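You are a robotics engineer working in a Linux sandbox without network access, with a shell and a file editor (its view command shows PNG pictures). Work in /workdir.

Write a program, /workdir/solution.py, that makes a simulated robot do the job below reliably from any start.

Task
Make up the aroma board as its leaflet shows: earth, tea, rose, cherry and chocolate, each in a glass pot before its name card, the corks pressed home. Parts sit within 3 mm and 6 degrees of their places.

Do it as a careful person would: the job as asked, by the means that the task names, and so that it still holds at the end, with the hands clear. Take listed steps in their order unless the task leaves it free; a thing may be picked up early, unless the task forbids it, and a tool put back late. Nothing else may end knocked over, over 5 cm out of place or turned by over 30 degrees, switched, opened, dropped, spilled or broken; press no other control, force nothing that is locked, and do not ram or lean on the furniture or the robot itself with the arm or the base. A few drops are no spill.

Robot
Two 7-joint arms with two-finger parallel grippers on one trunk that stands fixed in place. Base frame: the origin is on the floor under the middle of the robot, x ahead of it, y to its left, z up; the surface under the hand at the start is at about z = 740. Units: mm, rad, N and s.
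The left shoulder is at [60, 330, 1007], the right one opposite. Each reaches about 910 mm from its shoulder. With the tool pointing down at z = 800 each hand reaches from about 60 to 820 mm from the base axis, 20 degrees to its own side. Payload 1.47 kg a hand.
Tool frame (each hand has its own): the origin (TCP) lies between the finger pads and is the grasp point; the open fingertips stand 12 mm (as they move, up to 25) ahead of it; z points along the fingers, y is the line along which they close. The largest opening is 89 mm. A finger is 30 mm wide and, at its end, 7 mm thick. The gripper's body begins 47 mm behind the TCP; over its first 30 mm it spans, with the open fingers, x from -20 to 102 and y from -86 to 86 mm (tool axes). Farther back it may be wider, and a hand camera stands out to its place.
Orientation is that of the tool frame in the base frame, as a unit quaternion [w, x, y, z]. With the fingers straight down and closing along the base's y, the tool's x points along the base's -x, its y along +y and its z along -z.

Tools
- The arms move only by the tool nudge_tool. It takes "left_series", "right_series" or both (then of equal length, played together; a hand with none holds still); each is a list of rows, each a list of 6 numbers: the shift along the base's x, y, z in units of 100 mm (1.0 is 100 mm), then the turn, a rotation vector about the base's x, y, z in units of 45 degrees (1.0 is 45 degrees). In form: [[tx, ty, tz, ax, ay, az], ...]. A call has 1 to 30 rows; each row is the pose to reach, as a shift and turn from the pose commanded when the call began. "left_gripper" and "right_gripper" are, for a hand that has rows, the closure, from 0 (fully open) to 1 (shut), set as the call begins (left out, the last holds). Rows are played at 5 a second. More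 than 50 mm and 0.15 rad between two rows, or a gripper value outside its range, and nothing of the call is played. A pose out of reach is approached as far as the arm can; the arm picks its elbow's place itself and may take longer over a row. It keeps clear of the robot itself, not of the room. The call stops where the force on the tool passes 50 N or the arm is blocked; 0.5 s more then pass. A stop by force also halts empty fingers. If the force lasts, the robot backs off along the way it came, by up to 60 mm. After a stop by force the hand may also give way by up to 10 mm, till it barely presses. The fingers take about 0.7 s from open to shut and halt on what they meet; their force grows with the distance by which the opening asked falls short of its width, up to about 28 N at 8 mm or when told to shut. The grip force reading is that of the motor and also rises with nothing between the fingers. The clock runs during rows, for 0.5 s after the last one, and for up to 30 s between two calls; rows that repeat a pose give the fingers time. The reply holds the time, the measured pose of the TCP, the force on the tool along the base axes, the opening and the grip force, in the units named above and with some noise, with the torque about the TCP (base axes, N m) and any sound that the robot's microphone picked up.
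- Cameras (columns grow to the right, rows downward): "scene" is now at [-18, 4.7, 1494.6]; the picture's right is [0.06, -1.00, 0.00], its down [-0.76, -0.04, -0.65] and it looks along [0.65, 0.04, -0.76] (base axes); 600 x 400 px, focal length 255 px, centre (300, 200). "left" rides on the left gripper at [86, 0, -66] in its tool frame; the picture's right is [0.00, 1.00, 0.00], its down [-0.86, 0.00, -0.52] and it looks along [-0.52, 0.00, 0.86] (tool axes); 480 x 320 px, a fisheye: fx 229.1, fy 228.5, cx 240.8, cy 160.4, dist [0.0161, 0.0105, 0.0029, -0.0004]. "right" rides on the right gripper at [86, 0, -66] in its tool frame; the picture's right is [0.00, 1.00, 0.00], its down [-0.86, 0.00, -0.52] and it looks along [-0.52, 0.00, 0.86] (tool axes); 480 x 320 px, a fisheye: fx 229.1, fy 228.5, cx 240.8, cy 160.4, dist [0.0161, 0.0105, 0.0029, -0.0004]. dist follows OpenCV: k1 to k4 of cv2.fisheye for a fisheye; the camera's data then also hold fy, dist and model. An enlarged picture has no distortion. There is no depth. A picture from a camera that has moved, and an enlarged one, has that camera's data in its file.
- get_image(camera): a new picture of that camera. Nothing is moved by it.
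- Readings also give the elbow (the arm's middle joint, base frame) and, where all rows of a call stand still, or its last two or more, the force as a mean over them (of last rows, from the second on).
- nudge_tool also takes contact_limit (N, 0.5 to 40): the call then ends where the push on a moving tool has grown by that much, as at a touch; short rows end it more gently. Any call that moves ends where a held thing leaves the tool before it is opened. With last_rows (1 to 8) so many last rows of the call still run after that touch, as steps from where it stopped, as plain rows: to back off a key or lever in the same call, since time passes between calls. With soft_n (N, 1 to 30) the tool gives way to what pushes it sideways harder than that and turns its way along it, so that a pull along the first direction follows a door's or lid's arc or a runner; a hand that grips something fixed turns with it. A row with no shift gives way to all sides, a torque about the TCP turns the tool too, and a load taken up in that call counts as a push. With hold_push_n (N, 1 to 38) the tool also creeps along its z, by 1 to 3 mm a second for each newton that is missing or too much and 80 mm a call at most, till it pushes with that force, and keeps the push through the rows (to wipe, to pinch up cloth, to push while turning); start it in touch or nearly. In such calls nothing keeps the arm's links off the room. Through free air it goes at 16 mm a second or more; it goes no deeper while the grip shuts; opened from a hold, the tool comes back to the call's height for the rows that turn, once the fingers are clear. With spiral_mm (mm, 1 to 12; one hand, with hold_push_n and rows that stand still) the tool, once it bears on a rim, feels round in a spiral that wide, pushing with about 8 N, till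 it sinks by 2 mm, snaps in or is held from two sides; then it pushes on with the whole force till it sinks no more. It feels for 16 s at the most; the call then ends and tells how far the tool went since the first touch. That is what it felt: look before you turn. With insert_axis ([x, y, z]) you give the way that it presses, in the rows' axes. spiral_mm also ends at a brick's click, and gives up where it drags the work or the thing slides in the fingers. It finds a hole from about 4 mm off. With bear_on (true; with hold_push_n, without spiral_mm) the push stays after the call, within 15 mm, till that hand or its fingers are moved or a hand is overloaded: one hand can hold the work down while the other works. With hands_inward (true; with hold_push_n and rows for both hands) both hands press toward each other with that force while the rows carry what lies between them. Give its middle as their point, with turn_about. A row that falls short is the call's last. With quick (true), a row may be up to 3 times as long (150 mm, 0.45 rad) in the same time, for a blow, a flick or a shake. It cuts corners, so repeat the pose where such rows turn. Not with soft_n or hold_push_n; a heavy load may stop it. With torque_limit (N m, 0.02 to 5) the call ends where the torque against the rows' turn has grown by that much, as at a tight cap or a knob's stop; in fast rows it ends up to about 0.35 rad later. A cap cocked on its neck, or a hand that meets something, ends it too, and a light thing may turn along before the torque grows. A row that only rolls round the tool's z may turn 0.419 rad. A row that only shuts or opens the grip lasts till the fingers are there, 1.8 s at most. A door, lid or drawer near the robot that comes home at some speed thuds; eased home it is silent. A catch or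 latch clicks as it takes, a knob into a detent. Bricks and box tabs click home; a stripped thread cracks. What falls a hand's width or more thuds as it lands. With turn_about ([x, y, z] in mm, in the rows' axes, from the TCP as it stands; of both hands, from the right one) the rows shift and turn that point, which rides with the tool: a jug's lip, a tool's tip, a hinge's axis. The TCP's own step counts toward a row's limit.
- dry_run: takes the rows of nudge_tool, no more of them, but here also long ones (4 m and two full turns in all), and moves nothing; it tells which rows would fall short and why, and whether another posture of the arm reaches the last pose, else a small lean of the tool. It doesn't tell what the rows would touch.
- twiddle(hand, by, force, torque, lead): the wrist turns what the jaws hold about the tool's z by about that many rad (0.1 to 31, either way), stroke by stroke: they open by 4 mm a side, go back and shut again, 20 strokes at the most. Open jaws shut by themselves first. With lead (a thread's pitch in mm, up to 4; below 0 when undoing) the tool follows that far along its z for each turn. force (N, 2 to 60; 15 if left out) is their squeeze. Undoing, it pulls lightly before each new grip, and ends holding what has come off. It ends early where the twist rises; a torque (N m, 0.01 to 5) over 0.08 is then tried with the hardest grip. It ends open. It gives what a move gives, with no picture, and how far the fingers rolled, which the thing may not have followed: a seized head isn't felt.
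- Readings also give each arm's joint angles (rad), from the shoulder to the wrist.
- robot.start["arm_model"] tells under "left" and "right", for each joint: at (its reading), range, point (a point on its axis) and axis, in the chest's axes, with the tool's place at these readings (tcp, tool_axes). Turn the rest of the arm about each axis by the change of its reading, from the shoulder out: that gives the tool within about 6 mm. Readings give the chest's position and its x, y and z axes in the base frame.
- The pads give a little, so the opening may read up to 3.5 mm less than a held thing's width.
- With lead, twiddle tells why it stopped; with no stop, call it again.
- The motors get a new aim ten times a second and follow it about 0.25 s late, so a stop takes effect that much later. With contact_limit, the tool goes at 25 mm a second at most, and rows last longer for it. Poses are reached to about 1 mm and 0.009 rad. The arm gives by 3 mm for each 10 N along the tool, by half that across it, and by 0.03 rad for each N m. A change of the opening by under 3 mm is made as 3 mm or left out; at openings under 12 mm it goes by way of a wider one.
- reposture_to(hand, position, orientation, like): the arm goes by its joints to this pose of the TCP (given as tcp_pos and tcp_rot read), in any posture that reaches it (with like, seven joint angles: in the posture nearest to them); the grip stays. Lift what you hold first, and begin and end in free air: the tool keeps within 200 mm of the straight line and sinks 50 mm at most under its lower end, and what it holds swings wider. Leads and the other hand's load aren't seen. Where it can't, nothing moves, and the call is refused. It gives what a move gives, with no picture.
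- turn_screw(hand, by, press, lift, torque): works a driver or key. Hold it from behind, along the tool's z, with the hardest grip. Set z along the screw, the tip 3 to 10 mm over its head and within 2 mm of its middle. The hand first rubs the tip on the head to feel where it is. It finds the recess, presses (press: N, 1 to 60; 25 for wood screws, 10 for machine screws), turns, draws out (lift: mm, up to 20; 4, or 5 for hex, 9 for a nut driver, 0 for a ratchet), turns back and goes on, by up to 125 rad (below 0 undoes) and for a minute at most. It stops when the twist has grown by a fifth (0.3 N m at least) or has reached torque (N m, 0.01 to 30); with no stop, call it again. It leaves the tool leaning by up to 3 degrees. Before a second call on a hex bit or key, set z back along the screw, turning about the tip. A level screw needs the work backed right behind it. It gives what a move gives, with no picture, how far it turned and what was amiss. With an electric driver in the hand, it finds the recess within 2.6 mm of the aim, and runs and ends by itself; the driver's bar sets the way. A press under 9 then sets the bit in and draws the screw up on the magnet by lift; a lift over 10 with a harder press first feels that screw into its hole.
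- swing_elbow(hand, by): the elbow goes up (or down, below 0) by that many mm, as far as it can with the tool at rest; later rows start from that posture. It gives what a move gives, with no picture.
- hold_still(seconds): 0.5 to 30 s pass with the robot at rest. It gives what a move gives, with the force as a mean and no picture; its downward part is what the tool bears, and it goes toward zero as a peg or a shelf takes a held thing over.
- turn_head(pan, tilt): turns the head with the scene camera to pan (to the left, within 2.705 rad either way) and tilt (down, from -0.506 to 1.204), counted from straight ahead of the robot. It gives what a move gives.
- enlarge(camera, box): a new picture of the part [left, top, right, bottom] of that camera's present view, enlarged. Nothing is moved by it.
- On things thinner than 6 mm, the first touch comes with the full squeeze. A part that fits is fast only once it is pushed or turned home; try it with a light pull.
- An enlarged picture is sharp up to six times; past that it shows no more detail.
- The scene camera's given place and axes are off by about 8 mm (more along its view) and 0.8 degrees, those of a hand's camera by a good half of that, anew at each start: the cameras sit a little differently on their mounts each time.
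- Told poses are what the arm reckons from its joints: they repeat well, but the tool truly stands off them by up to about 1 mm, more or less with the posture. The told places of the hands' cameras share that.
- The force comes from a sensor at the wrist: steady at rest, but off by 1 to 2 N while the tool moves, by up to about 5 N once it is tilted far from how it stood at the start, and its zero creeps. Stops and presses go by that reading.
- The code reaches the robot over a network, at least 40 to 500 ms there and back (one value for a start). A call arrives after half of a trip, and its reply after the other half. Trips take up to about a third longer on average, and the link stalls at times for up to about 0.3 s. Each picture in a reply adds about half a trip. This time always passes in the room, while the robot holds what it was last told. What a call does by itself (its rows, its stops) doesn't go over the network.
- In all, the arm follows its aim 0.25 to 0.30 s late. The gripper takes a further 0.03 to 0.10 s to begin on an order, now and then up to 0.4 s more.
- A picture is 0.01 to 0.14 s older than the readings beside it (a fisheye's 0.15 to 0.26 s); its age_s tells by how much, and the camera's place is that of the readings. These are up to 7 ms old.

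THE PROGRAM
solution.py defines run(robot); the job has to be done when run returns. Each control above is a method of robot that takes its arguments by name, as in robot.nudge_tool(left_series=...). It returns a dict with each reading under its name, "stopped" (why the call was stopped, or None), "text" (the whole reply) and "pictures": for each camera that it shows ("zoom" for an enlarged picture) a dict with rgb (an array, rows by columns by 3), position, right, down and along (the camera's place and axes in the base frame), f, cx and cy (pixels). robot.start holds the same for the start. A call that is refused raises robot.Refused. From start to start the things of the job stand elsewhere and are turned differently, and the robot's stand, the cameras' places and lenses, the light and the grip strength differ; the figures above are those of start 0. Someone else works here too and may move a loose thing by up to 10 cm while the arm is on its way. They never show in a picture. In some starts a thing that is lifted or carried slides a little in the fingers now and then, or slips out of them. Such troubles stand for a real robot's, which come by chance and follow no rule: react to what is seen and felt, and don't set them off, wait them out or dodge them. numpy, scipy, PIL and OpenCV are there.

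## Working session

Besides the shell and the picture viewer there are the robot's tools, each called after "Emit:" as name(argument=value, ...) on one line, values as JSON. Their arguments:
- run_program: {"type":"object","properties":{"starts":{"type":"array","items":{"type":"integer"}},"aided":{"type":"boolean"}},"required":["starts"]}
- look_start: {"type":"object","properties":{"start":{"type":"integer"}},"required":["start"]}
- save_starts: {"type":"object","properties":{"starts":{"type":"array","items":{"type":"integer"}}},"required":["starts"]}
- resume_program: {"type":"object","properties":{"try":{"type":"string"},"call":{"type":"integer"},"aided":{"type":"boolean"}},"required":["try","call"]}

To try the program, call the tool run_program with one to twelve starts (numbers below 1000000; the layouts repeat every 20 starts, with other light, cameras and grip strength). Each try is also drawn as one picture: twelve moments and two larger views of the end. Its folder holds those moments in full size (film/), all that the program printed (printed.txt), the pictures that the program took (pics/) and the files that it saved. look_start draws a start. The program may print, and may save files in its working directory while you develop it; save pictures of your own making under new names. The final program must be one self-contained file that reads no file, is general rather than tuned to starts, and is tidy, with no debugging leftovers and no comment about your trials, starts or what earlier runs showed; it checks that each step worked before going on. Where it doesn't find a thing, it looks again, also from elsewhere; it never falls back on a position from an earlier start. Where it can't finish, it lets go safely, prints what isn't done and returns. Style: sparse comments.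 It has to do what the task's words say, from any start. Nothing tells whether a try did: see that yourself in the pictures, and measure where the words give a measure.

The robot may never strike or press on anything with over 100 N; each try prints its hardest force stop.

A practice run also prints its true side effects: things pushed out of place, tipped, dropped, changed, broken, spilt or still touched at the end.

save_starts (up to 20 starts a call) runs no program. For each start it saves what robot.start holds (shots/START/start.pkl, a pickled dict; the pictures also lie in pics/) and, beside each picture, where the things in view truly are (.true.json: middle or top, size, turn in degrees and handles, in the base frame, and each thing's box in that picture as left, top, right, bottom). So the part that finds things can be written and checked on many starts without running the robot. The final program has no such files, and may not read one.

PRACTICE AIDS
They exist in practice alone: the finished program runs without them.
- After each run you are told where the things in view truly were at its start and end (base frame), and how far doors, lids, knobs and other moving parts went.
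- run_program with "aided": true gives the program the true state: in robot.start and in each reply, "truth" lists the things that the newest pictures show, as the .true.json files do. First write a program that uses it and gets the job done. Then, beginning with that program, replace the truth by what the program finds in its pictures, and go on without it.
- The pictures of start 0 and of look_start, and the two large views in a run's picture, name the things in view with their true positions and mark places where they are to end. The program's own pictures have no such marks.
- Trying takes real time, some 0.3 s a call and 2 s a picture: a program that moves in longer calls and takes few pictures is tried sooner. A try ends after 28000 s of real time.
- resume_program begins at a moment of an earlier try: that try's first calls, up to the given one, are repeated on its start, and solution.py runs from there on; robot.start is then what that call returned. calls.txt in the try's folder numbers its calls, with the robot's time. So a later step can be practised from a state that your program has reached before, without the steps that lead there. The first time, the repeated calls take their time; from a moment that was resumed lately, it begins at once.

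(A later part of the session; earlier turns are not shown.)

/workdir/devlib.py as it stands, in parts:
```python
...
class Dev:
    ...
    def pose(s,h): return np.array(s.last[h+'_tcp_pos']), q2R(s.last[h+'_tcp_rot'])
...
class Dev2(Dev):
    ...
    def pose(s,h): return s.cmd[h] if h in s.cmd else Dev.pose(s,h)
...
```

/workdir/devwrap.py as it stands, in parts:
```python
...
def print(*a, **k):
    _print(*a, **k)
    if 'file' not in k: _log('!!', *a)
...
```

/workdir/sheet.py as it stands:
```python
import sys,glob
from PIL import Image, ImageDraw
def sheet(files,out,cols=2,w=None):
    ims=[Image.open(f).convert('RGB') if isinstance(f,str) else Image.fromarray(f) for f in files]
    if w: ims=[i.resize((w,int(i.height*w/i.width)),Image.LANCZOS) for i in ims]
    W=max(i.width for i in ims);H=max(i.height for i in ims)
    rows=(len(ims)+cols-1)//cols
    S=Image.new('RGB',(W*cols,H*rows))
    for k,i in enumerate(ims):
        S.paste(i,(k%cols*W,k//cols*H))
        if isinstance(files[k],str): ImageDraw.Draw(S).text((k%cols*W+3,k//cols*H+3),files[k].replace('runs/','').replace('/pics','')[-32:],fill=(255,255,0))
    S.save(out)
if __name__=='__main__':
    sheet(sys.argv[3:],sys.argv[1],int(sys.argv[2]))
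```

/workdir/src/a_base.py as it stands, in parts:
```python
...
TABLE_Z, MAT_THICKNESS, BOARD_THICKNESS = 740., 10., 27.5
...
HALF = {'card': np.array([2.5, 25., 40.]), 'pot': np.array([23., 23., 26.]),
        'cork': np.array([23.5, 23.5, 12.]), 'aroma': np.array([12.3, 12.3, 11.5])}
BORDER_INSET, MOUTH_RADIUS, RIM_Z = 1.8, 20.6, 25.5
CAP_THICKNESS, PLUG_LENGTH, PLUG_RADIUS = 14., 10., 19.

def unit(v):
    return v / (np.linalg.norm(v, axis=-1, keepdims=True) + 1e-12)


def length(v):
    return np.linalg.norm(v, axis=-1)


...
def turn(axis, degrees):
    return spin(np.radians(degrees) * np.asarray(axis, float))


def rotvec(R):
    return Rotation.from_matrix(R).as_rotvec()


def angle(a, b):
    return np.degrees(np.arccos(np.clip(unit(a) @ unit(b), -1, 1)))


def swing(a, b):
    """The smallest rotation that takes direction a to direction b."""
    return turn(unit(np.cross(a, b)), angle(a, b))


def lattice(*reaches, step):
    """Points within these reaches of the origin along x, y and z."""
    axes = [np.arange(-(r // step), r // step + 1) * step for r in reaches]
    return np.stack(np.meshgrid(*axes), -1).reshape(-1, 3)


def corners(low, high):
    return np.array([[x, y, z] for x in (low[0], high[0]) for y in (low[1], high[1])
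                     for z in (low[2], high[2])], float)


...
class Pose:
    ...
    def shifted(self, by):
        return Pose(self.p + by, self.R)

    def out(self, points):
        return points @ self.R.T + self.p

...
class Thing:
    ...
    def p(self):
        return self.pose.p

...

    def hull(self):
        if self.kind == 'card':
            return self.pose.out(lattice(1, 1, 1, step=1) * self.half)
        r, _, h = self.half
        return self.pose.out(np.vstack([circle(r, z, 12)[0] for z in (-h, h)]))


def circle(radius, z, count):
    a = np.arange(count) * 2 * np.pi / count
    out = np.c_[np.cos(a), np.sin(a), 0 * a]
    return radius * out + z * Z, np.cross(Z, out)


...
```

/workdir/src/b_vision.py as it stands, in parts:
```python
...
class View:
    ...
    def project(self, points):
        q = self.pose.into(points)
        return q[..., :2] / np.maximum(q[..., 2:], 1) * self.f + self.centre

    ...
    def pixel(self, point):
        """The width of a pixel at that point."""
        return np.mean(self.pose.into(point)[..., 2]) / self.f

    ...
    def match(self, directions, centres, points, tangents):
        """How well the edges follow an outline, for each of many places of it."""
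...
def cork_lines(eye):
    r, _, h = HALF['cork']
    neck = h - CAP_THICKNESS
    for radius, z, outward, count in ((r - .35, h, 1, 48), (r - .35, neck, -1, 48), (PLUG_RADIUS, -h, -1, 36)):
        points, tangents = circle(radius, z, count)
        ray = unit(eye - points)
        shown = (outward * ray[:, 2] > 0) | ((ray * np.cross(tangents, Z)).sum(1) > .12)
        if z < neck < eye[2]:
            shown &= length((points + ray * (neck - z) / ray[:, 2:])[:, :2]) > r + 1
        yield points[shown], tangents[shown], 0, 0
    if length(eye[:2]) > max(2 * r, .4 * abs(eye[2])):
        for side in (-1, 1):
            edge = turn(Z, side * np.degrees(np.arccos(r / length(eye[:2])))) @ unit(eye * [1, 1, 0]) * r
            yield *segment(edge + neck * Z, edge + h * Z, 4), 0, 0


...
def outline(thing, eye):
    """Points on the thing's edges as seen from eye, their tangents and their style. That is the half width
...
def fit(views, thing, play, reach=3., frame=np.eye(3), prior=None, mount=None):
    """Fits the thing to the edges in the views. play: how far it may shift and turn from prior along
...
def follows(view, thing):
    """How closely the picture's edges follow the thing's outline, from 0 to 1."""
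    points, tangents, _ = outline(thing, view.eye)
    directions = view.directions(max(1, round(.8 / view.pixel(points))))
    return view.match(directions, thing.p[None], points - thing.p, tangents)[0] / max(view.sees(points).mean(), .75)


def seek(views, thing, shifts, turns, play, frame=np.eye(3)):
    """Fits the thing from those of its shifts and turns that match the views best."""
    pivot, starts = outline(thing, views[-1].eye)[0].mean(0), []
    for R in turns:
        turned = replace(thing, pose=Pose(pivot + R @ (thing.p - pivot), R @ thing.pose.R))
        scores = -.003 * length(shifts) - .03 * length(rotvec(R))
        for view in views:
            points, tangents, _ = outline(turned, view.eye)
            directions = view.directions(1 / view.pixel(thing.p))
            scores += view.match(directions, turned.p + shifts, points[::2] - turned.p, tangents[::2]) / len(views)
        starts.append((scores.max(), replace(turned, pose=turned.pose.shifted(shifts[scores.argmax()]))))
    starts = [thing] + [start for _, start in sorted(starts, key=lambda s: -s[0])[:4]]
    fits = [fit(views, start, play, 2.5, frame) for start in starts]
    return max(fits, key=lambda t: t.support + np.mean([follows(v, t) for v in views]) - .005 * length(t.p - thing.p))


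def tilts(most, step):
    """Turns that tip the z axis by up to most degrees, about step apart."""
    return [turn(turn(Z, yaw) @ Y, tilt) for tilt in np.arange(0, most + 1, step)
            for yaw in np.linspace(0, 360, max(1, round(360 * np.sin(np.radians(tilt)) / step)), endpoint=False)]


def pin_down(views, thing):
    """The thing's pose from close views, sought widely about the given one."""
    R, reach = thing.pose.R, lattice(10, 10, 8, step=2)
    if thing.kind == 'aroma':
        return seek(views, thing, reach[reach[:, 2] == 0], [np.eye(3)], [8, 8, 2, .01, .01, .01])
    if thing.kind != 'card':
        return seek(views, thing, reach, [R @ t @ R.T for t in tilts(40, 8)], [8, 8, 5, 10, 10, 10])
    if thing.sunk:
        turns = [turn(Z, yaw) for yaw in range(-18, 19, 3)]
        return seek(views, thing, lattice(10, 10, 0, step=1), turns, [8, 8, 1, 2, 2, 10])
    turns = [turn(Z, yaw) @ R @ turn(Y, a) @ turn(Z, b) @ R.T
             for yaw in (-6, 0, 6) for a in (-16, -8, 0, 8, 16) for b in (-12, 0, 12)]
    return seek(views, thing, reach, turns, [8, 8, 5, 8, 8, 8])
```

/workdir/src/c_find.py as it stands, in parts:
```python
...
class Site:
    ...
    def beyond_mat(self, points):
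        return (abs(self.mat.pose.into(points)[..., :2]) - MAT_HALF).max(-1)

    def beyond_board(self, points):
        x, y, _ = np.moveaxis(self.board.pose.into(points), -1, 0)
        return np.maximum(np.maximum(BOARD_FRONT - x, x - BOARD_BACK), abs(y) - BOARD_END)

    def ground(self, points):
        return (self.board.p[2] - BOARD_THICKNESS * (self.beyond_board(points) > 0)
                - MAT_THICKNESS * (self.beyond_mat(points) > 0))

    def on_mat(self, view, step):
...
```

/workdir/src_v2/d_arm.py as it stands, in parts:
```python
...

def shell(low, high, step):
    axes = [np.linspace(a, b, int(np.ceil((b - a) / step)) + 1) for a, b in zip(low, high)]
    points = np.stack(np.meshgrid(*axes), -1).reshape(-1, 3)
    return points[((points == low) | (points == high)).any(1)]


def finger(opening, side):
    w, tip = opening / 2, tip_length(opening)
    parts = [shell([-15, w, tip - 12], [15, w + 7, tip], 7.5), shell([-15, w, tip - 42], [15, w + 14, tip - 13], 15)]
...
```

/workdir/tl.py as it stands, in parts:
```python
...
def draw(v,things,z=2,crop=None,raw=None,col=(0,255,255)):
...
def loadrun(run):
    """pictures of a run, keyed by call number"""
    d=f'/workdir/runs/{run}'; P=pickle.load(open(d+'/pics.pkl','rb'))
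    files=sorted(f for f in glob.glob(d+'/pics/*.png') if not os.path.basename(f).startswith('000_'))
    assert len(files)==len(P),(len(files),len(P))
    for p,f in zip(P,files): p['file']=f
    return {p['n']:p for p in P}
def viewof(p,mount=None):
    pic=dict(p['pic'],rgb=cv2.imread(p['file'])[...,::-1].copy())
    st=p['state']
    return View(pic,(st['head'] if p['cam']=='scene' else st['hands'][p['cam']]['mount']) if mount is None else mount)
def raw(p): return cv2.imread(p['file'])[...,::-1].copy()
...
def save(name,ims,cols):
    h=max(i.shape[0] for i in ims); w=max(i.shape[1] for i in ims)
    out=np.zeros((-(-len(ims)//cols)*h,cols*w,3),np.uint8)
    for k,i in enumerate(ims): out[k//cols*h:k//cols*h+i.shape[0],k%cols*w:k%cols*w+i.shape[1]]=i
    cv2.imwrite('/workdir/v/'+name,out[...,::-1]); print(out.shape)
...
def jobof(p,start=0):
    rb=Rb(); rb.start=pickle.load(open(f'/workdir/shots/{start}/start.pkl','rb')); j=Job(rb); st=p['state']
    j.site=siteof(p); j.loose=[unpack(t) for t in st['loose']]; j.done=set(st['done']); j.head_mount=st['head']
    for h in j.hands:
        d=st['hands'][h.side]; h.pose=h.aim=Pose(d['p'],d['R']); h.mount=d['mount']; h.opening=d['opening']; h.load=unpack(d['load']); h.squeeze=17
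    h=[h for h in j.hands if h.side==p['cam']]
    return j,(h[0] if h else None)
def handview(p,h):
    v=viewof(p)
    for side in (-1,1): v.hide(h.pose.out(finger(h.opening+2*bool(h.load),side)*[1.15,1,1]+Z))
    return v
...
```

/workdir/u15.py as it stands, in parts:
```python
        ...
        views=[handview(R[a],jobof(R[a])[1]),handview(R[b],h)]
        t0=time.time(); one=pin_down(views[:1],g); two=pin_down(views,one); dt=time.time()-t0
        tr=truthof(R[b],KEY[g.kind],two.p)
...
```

```bash
cd /workdir && cp -r src src_v3 && python - <<'E'
import re
def sub(f,a,b):
    s=open(f).read(); assert s.count(a)==1,(f,a,s.count(a)); open(f,'w').write(s.replace(a,b))
A,B,C='src/a_base.py','src/b_vision.py','src/c_find.py'
sub(A,"CAP_THICKNESS, PLUG_LENGTH, PLUG_RADIUS = 14., 10., 19.","PLUG_LENGTH, PLUG_RADIUS = 10., 18.")
sub(A,'''    def hull(self):
        if self.kind == 'card':
            return self.pose.out(lattice(1, 1, 1, step=1) * self.half)
        r, _, h = self.half
        return self.pose.out(np.vstack([circle(r, z, 12)[0] for z in (-h, h)]))
''','''    def hull(self):
        """Points on its surface."""
        if self.kind == 'card':
            return self.pose.out(shell(-self.half, self.half, 10))
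        r, _, h = self.half
        foot, neck = (PLUG_RADIUS, PLUG_LENGTH - h) if self.kind == 'cork' else (r, -h / 2)
        rings = [(k * foot, -h) for k in (.25, .5, .75, 1)] + [(r, neck), (r, h / 2), (r, h), (r / 2, h)]
        return self.pose.out(np.vstack([circle(radius, z, 12)[0] for radius, z in rings]))
''')
sub(A,'''def corners(low, high):''','''def shell(low, high, step):
    """Points on the faces of a box."""
    axes = [np.linspace(a, b, int(np.ceil((b - a) / step)) + 1) for a, b in zip(low, high)]
    points = np.stack(np.meshgrid(*axes), -1).reshape(-1, 3)
    return points[((points == low) | (points == high)).any(1)]


def corners(low, high):''')
sub('src/d_arm.py','''def shell(low, high, step):
    axes = [np.linspace(a, b, int(np.ceil((b - a) / step)) + 1) for a, b in zip(low, high)]
    points = np.stack(np.meshgrid(*axes), -1).reshape(-1, 3)
    return points[((points == low) | (points == high)).any(1)]


''','')
sub(B,'''    r, _, h = HALF['cork']
    neck = h - CAP_THICKNESS
    for radius, z, outward, count in ((r - .35, h, 1, 48), (r - .35, neck, -1, 48), (PLUG_RADIUS, -h, -1, 36)):''','''    """The edges are rounded, so they show about a millimetre within the cork's ends."""
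    r, _, h = HALF['cork'] - [.2, 0, 1]
    neck = PLUG_LENGTH - h
    for radius, z, outward, count in ((r, h, 1, 48), (r, neck, -1, 48), (PLUG_RADIUS, -h, -1, 36)):''')
s=open(B).read()
s=s[:s.index('def seek(')]+'''def seek(views, thing, shifts, turns, play, frame=np.eye(3), site=None):
    """Fits the thing from those of its shifts and turns that match the views best. With a site, it lies on its ground."""
    pivot, starts = outline(thing, views[-1].eye)[0].mean(0), []
    for R in turns:
        turned = replace(thing, pose=Pose(pivot + R @ (thing.p - pivot), R @ thing.pose.R))
        moves = shifts + site.lift(turned.hull() + (shifts * [1, 1, 0])[:, None])[:, None] * Z if site else shifts
        scores = -.003 * length(shifts) - .03 * length(rotvec(R))
        for view in views:
            points, tangents, _ = outline(turned, view.eye)
            directions = view.directions(1 / view.pixel(thing.p))
            scores += view.match(directions, turned.p + moves, points[::2] - turned.p, tangents[::2]) / len(views)
        starts.append((scores.max(), replace(turned, pose=turned.pose.shifted(moves[scores.argmax()]))))
    starts = [thing] + [start for _, start in sorted(starts, key=lambda s: -s[0])[:4]]

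    def merit(t):
        astray = .005 * length(t.p - thing.p) + (.05 * max(abs(site.lift(t.hull())) - 2, 0) if site else 0)
        return t.support + np.mean([follows(v, t) for v in views]) - astray
    return max((fit(views, start, play, 2.5, frame) for start in starts), key=merit)
'''
open(B,'w').write(s)
sub(C,'''    def ground(self, points):
        return (self.board.p[2] - BOARD_THICKNESS * (self.beyond_board(points) > 0)
                - MAT_THICKNESS * (self.beyond_mat(points) > 0))
''','''    def ground(self, points, margin=0.):
        """The height of the table, the mat or the board, whichever is highest within that margin."""
        base = self.board.p[2] - BOARD_THICKNESS - MAT_THICKNESS * (self.beyond_mat(points) > margin)
        return np.where(self.beyond_board(points) > margin, base, self.board.p[2])

    def lift(self, hull):
        """How far a thing has to go up to lie on the ground."""
        return (self.ground(hull, -1.5) - hull[..., 2]).max(-1)
''')
open(C,'a').write('''

def tilts(most, step):
    """Turns that tip the z axis by up to most degrees, about step apart."""
    return [turn(turn(Z, yaw) @ Y, tilt) for tilt in np.arange(0, most + 1, step)
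            for yaw in np.linspace(0, 360, max(1, round(360 * np.sin(np.radians(tilt)) / step)), endpoint=False)]


def pin_down(views, thing, site):
    """The thing's pose from close views, sought widely about the given one."""
    R, reach = thing.pose.R, lattice(12, 12, 0, step=2)
    if thing.kind == 'aroma':
        return seek(views, thing, reach, [np.eye(3)], [8, 8, 2, .01, .01, .01])
    if thing.kind != 'card':
        return seek(views, thing, reach, [R @ t @ R.T for t in tilts(42, 7)], [8, 8, 2, 6, 6, 6], site=site)
    if thing.sunk:
        turns = [turn(Z, yaw) for yaw in range(-18, 19, 3)]
        return seek(views, thing, lattice(10, 10, 0, step=1), turns, [8, 8, 1, 2, 2, 10])
    turns = [turn(Z, yaw) @ R @ turn(Y, a) @ turn(Z, b) @ R.T
             for yaw in (-6, 0, 6) for a in range(-18, 19, 6) for b in (-24, -12, 0, 12, 24)]
    return seek(views, thing, reach, turns, [8, 8, 3, 6, 6, 6], site=site)
''')
s=open('u15.py').read().replace('pin_down(views[:1],g); two=pin_down(views,one)','pin_down(views[:1],g,j.site); two=pin_down(views,one,j.site)')
open('u15.py','w').write(s)
E
python u15.py cork,pot
```

```text
012_start1 186 pot [0, 11, 1] (0, array([-4.2, -2.8, -0.2]), array([-1.7,  0.4, -1.4])) 1.0 1.0 0.97
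012_start1 207 pot [0, 7, 1] (0, array([ 1.2,  0.2, -0.6]), array([-1.3,  0.7, -0.9])) 1.0 1.0 0.95
012_start1 252 pot [0, 18, 17] (17, array([ 1. ,  0.1, -2.7]), array([-0.8,  0.1, -0.6])) 1.0 0.96 0.95
012_start1 302 pot [0, 4, 2] (0, array([-1.2,  0.4, -2.4]), array([-1.8,  0.2, -0.9])) 1.0 0.98 0.95
012_start3 308 pot [0, 5, 1] (0, array([ 2.3, -0.5, -2.2]), array([-0.3,  0.3, -0.9])) 1.0 0.83 0.95
012_start3 331 pot [0, 11, 20] (20, array([-10.3,   0. ,  -4.4]), array([ 1.9,  0.2, -0.3])) 1.0 0.94 0.92
012_start3 629 cork [20, 20, 19] None 0.97 0.98 0.9
012_start3 655 cork [0, 20, 20] (19, array([ 1.4, -0.3, -1.4]), array([ 0.7,  0.3, -0.5])) 0.98 0.92 0.9
012_start4 231 pot [0, 10, 1] (0, array([-1.3,  5.2,  0.8]), array([-0.7,  2. ,  1.2])) 1.0 1.0 0.96
012_start4 261 pot [0, 8, 2] (0, array([-0.5,  4.2,  0.3]), array([ 0.3,  2.2, -0.5])) 1.0 1.0 0.96
012_start4 285 pot [0, 23, 23] (22, array([ 0.5,  1.9, -1.1]), array([0.8, 2.4, 0.5])) 1.0 1.0 0.96
012_start4 540 cork [0, 5, 21] None 0.94 0.86 0.87
012_start4 573 cork [0, 18, 35] (37, array([ 0.5,  1.6, -0.2]), array([0.4, 1.6, 0.2])) 0.73 0.78 0.83
012_start5 216 pot [0, 10, 2] (0, array([ 2.8, -3.9, -0.6]), array([-0.4, -0.2, -0.6])) 0.96 1.0 0.95
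012_start5 306 pot [0, 9, 5] (0, array([-2.6, -0.3, -0.5]), array([-1.3, -0.4, -1.4])) 1.0 0.98 0.95
012_start5 458 cork [0, 28, 27] (28, array([ 0.4, -1. , -1.2]), array([ 0.5, -0.9, -1. ])) 0.97 0.78 0.85
012_start7 226 pot [0, 14, 19] (18, array([-4. ,  9.6, -1.6]), array([-2. , -1.8, -0.9])) 0.96 0.96 0.94
012_start7 251 pot [0, 1, 18] None 1.0 0.06 0.04
012_start7 537 cork [0, 15, 16] None 0.74 0.57 0.73
012_start7 572 cork [21, 3, 3] None 0.91 0.9 0.95
012_start8 199 pot [0, 9, 15] None 1.0 0.1 0.09
012_start8 251 pot [0, 2, 16] (17, array([-0.4,  4.1, -6.1]), array([-0.9, -0.9,  1. ])) 0.9 0.88 0.93
012_start8 507 cork [0, 8, 1] None 0.98 1.0 0.93
012_start8 578 cork [0, 13, 4] None 0.96 0.88 0.89
012_start9 279 pot [0, 10, 5] (0, array([-1.5, -2.9, -0.6]), array([-1.8, -0.7, -0.4])) 1.0 1.0 0.96
012_start9 359 pot [0, 6, 3] (0, array([-2. , -1.2,  0.7]), array([-1. , -0.3, -0.9])) 1.0 1.0 0.97
012_start9 382 pot [0, 5, 3] (0, array([-1.7,  0.2,  1. ]), array([-0.8, -0.3, -0.3])) 1.0 1.0 0.96
012_start9 558 cork [0, 13, 2] (0, array([-0.2,  0.7, -1. ]), array([-1.1, -0.5, -2.4])) 1.0 1.0 0.91
011_start1 214 pot [0, 7, 1] (0, array([1.8, 0.4, 0.4]), array([-1. ,  0.5, -0.3])) 1.0 1.0 0.95
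011_start1 237 pot [0, 19, 18] (17, array([-0.6, -0.1, -1.4]), array([-1.3,  0. , -0.4])) 0.98 0.92 0.96
011_start1 282 pot [0, 5, 1] (0, array([-2.7,  0.3,  0.6]), array([-1.6, -0.5, -0.3])) 1.0 0.98 0.95
pot 41 [-0.85 -0.04 -0.42  1.41  0.98  0.58] [1.   1.02 0.71 1.23 0.04 0.01]
cork 10 [-0.01 -0.21 -0.27  0.2   0.93  0.76] [1.1  0.83 1.04 1.08 0.09 0.01]
(1320, 1320, 3)
```

```bash
cd /workdir && cat > w2.py <<'E'
from tl import *
ims=[]
for run,b in (('012_start7',537),):
    R=loadrun(run); ns=list(R); a=ns[ns.index(b)-1]
    j,h=jobof(R[b]); g=j.loose[-1]
    views=[handview(R[a],jobof(R[a])[1]),handview(R[b],h)]
    t=pin_down(views,g,j.site); print(t.p,angle(t.axis,Z),t.axis,t.support,j.site.lift(t.hull()))
    ims+= [draw(v,[t],3,1.5,raw(R[n])) for v,n in zip(views,(a,b))]
    out=j.site.mat.pose.R[:,1]*-1
    best=None
    for tilt in (20,25,30,35):
        s=replace(g,pose=Pose(g.p+7*Z,turn(unit(np.cross(Z,out)),tilt)))
        t=seek(views,s,lattice(12,12,6,step=1.5),[np.eye(3)],[8,8,5,3,3,3]); print(tilt,t.p,angle(t.axis,Z),t.support,[follows(v,t) for v in views],j.site.lift(t.hull()),j.site.beyond_mat(t.p))
        if tilt==30: ims+= [draw(v,[t,j.site.mat],3,1.5,raw(R[n])) for v,n in zip(views,(a,b))]
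    print(j.site.mat.p,j.site.board.p)
save('a.png',ims,2)
E
python w2.py
```

```text
[ 719.94 -290.88  757.86] 14.894346371847368 [ 0.01 -0.26  0.97] 0.49254907979967083 1.566969005195915
20 [ 720.6  -293.19  756.03] 23.703444267785578 0.5667978720011545 [np.float64(0.8175739049911499), np.float64(0.7292299866676331)] 1.2860808696534605 8.083400328269533
25 [ 719.95 -292.55  760.29] 31.34105256586113 0.8648648648648649 [np.float64(0.8663475513458252), np.float64(0.8088810443878174)] -1.7852875115306688 7.452817376202006
30 [ 719.95 -292.52  760.39] 31.498842950459757 0.8648648648648649 [np.float64(0.8662435412406921), np.float64(0.8097177147865295)] -1.8606027128359983 7.417316012823505
35 [ 719.93 -292.47  760.54] 31.659754417010006 0.8648648648648649 [np.float64(0.8657463788986206), np.float64(0.8106189966201782)] -1.9817031554723599 7.364444935629251
[645.18 100.05 749.62] [608.65  98.27 776.4 ]
(880, 880, 3)
```

View /workdir/v/a.png

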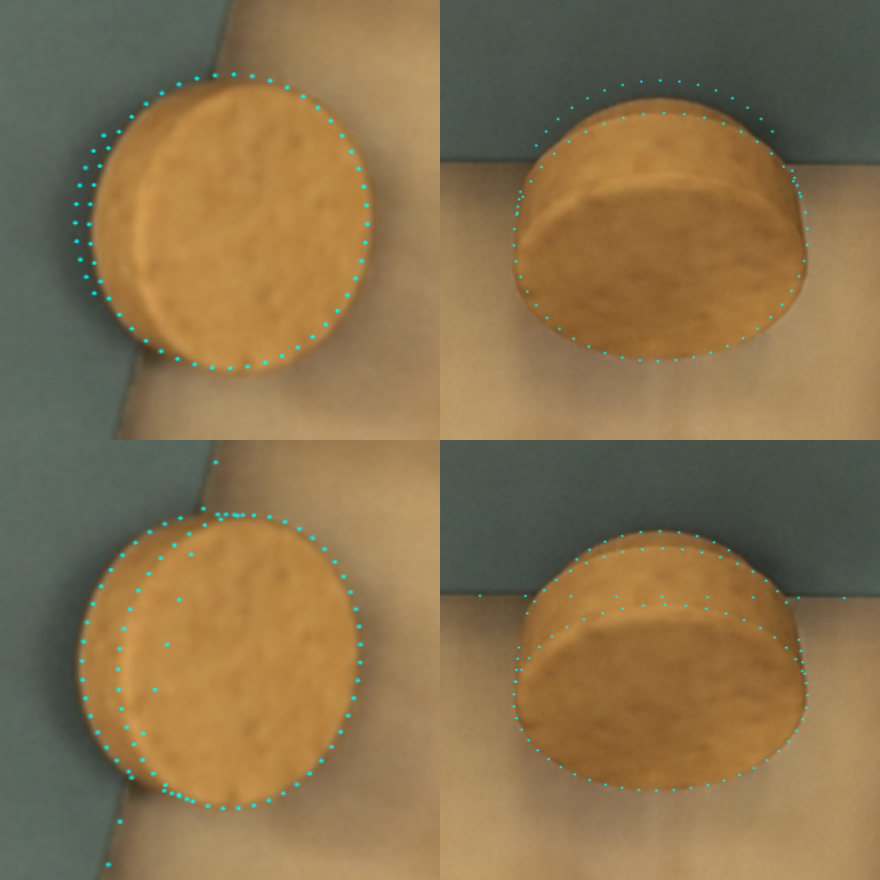

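```bash
cd /workdir && python - <<'E'
def sub(f,a,b):
    s=open(f).read(); assert s.count(a)==1,(f,a,s.count(a)); open(f,'w').write(s.replace(a,b))
A,B,C='src/a_base.py','src/b_vision.py','src/c_find.py'
sub(B,'''    starts = [thing] + [start for _, start in sorted(starts, key=lambda s: -s[0])[:4]]
''','''    chosen = []
    for _, start in sorted(starts, key=lambda s: -s[0]):
        if len(chosen) < 3 or len(chosen) < 8 and all(apart(start.pose, other.pose) > 9 for other in chosen):
            chosen.append(start)
''')
sub(B,"for start in starts), key=merit)","for start in [thing, *chosen]), key=merit)")
sub(A,'''def swing(a, b):''','''def apart(a, b):
    """The angle between two poses."""
    return np.degrees(length(rotvec(a.R @ b.R.T)))


def swing(a, b):''')
sub(C,'''    R, reach = thing.pose.R, lattice(12, 12, 0, step=2)
    if thing.kind == 'aroma':
        return seek(views, thing, reach, [np.eye(3)], [8, 8, 2, .01, .01, .01])''','''    R, reach = thing.pose.R, lattice(12, 12, 2, step=2)
    if thing.kind == 'aroma':
        return seek(views, thing, reach, [np.eye(3)], [8, 8, 2, .01, .01, .01])''')
E
python u15.py cork | tail -14;  python u15.py pot | tail -2
```

```text
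012_start3 629 cork [20, 20, 19] None 0.97 0.98 0.9
012_start3 655 cork [0, 20, 20] (19, array([ 1.4, -0.4, -2. ]), array([ 0.7,  0.3, -0.6])) 0.98 0.9 0.9
012_start4 540 cork [0, 21, 21] None 0.9 0.88 0.87
012_start4 573 cork [0, 15, 35] (37, array([-0.2,  1.5, -2.6]), array([0.3, 1.6, 0. ])) 0.7 0.78 0.83
012_start5 458 cork [0, 28, 27] (28, array([ 0.4, -1. , -1.2]), array([ 0.5, -0.8, -1.2])) 0.97 0.76 0.85
012_start7 537 cork [0, 32, 32] None 0.95 0.88 0.81
012_start7 572 cork [21, 3, 5] None 0.94 0.92 0.95
012_start8 507 cork [0, 13, 1] None 1.0 1.0 0.93
012_start8 578 cork [0, 8, 4] None 1.0 0.89 0.89
012_start9 558 cork [0, 13, 1] (0, array([-0.2,  0.7, -1. ]), array([-1.2, -0.6, -2.5])) 1.0 1.0 0.91
cork 10 [ 0.01 -0.22 -0.3   0.2   0.93  1.76] [1.06 0.84 1.06 1.08 0.09 0.06]
(660, 1320, 3)
pot 41 [-0.85  0.   -0.37  1.44  0.98  1.47] [1.02 1.05 0.73 1.25 0.04 0.07]
(990, 1320, 3)
```

```bash
cd /workdir && cat > w4.py <<'E'
from tl import *
R=loadrun('012_start1'); ims=[]
for n in (82,107,133):
    v=viewof(R[n]); im=cv2.resize(raw(R[n]),None,fx=1,fy=1); k=660/im.shape[1]; im=cv2.resize(im,None,fx=k,fy=k,interpolation=cv2.INTER_CUBIC)
    for y in (0,-80,80,160,-160):
        for q in v.project(corners([756-14,y-30,750],[756+14,y+30,764])): cv2.circle(im,tuple(int(a) for a in np.clip(q*k,-999,9999)),2,(0,255,255),-1)
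    ims.append(im)
R=loadrun('012_start0')
ns=[n for n,p in R.items() if 'sweep' in p['who']]; print(ns,[x for x in R[ns[1]]['truth'] if isinstance(x,dict) and 'cherry name' in x['name']])
im=raw(R[ns[7]]); ims.append(cv2.resize(im,(660,660*im.shape[0]//im.shape[1])))
save('a.png',ims,2)
E
python w4.py
```

```text
[148, 151, 154, 158, 161, 167, 172, 175, 178, 182, 185, 188, 196, 199, 202, 206, 209, 215, 220, 223, 226, 230, 233, 236, 244, 247, 250, 254, 257, 263, 268, 271, 274, 278, 281, 284] [{'name': 'cherry name card', 'centre': [706.0, -26.0, 770.0], 'size': [50.0, 5.0, 80.0], 'yaw': -90.0, 'tilt': 63, 'foot_top_z': [749.0, 790.0]}]
(1320, 1320, 3)
```

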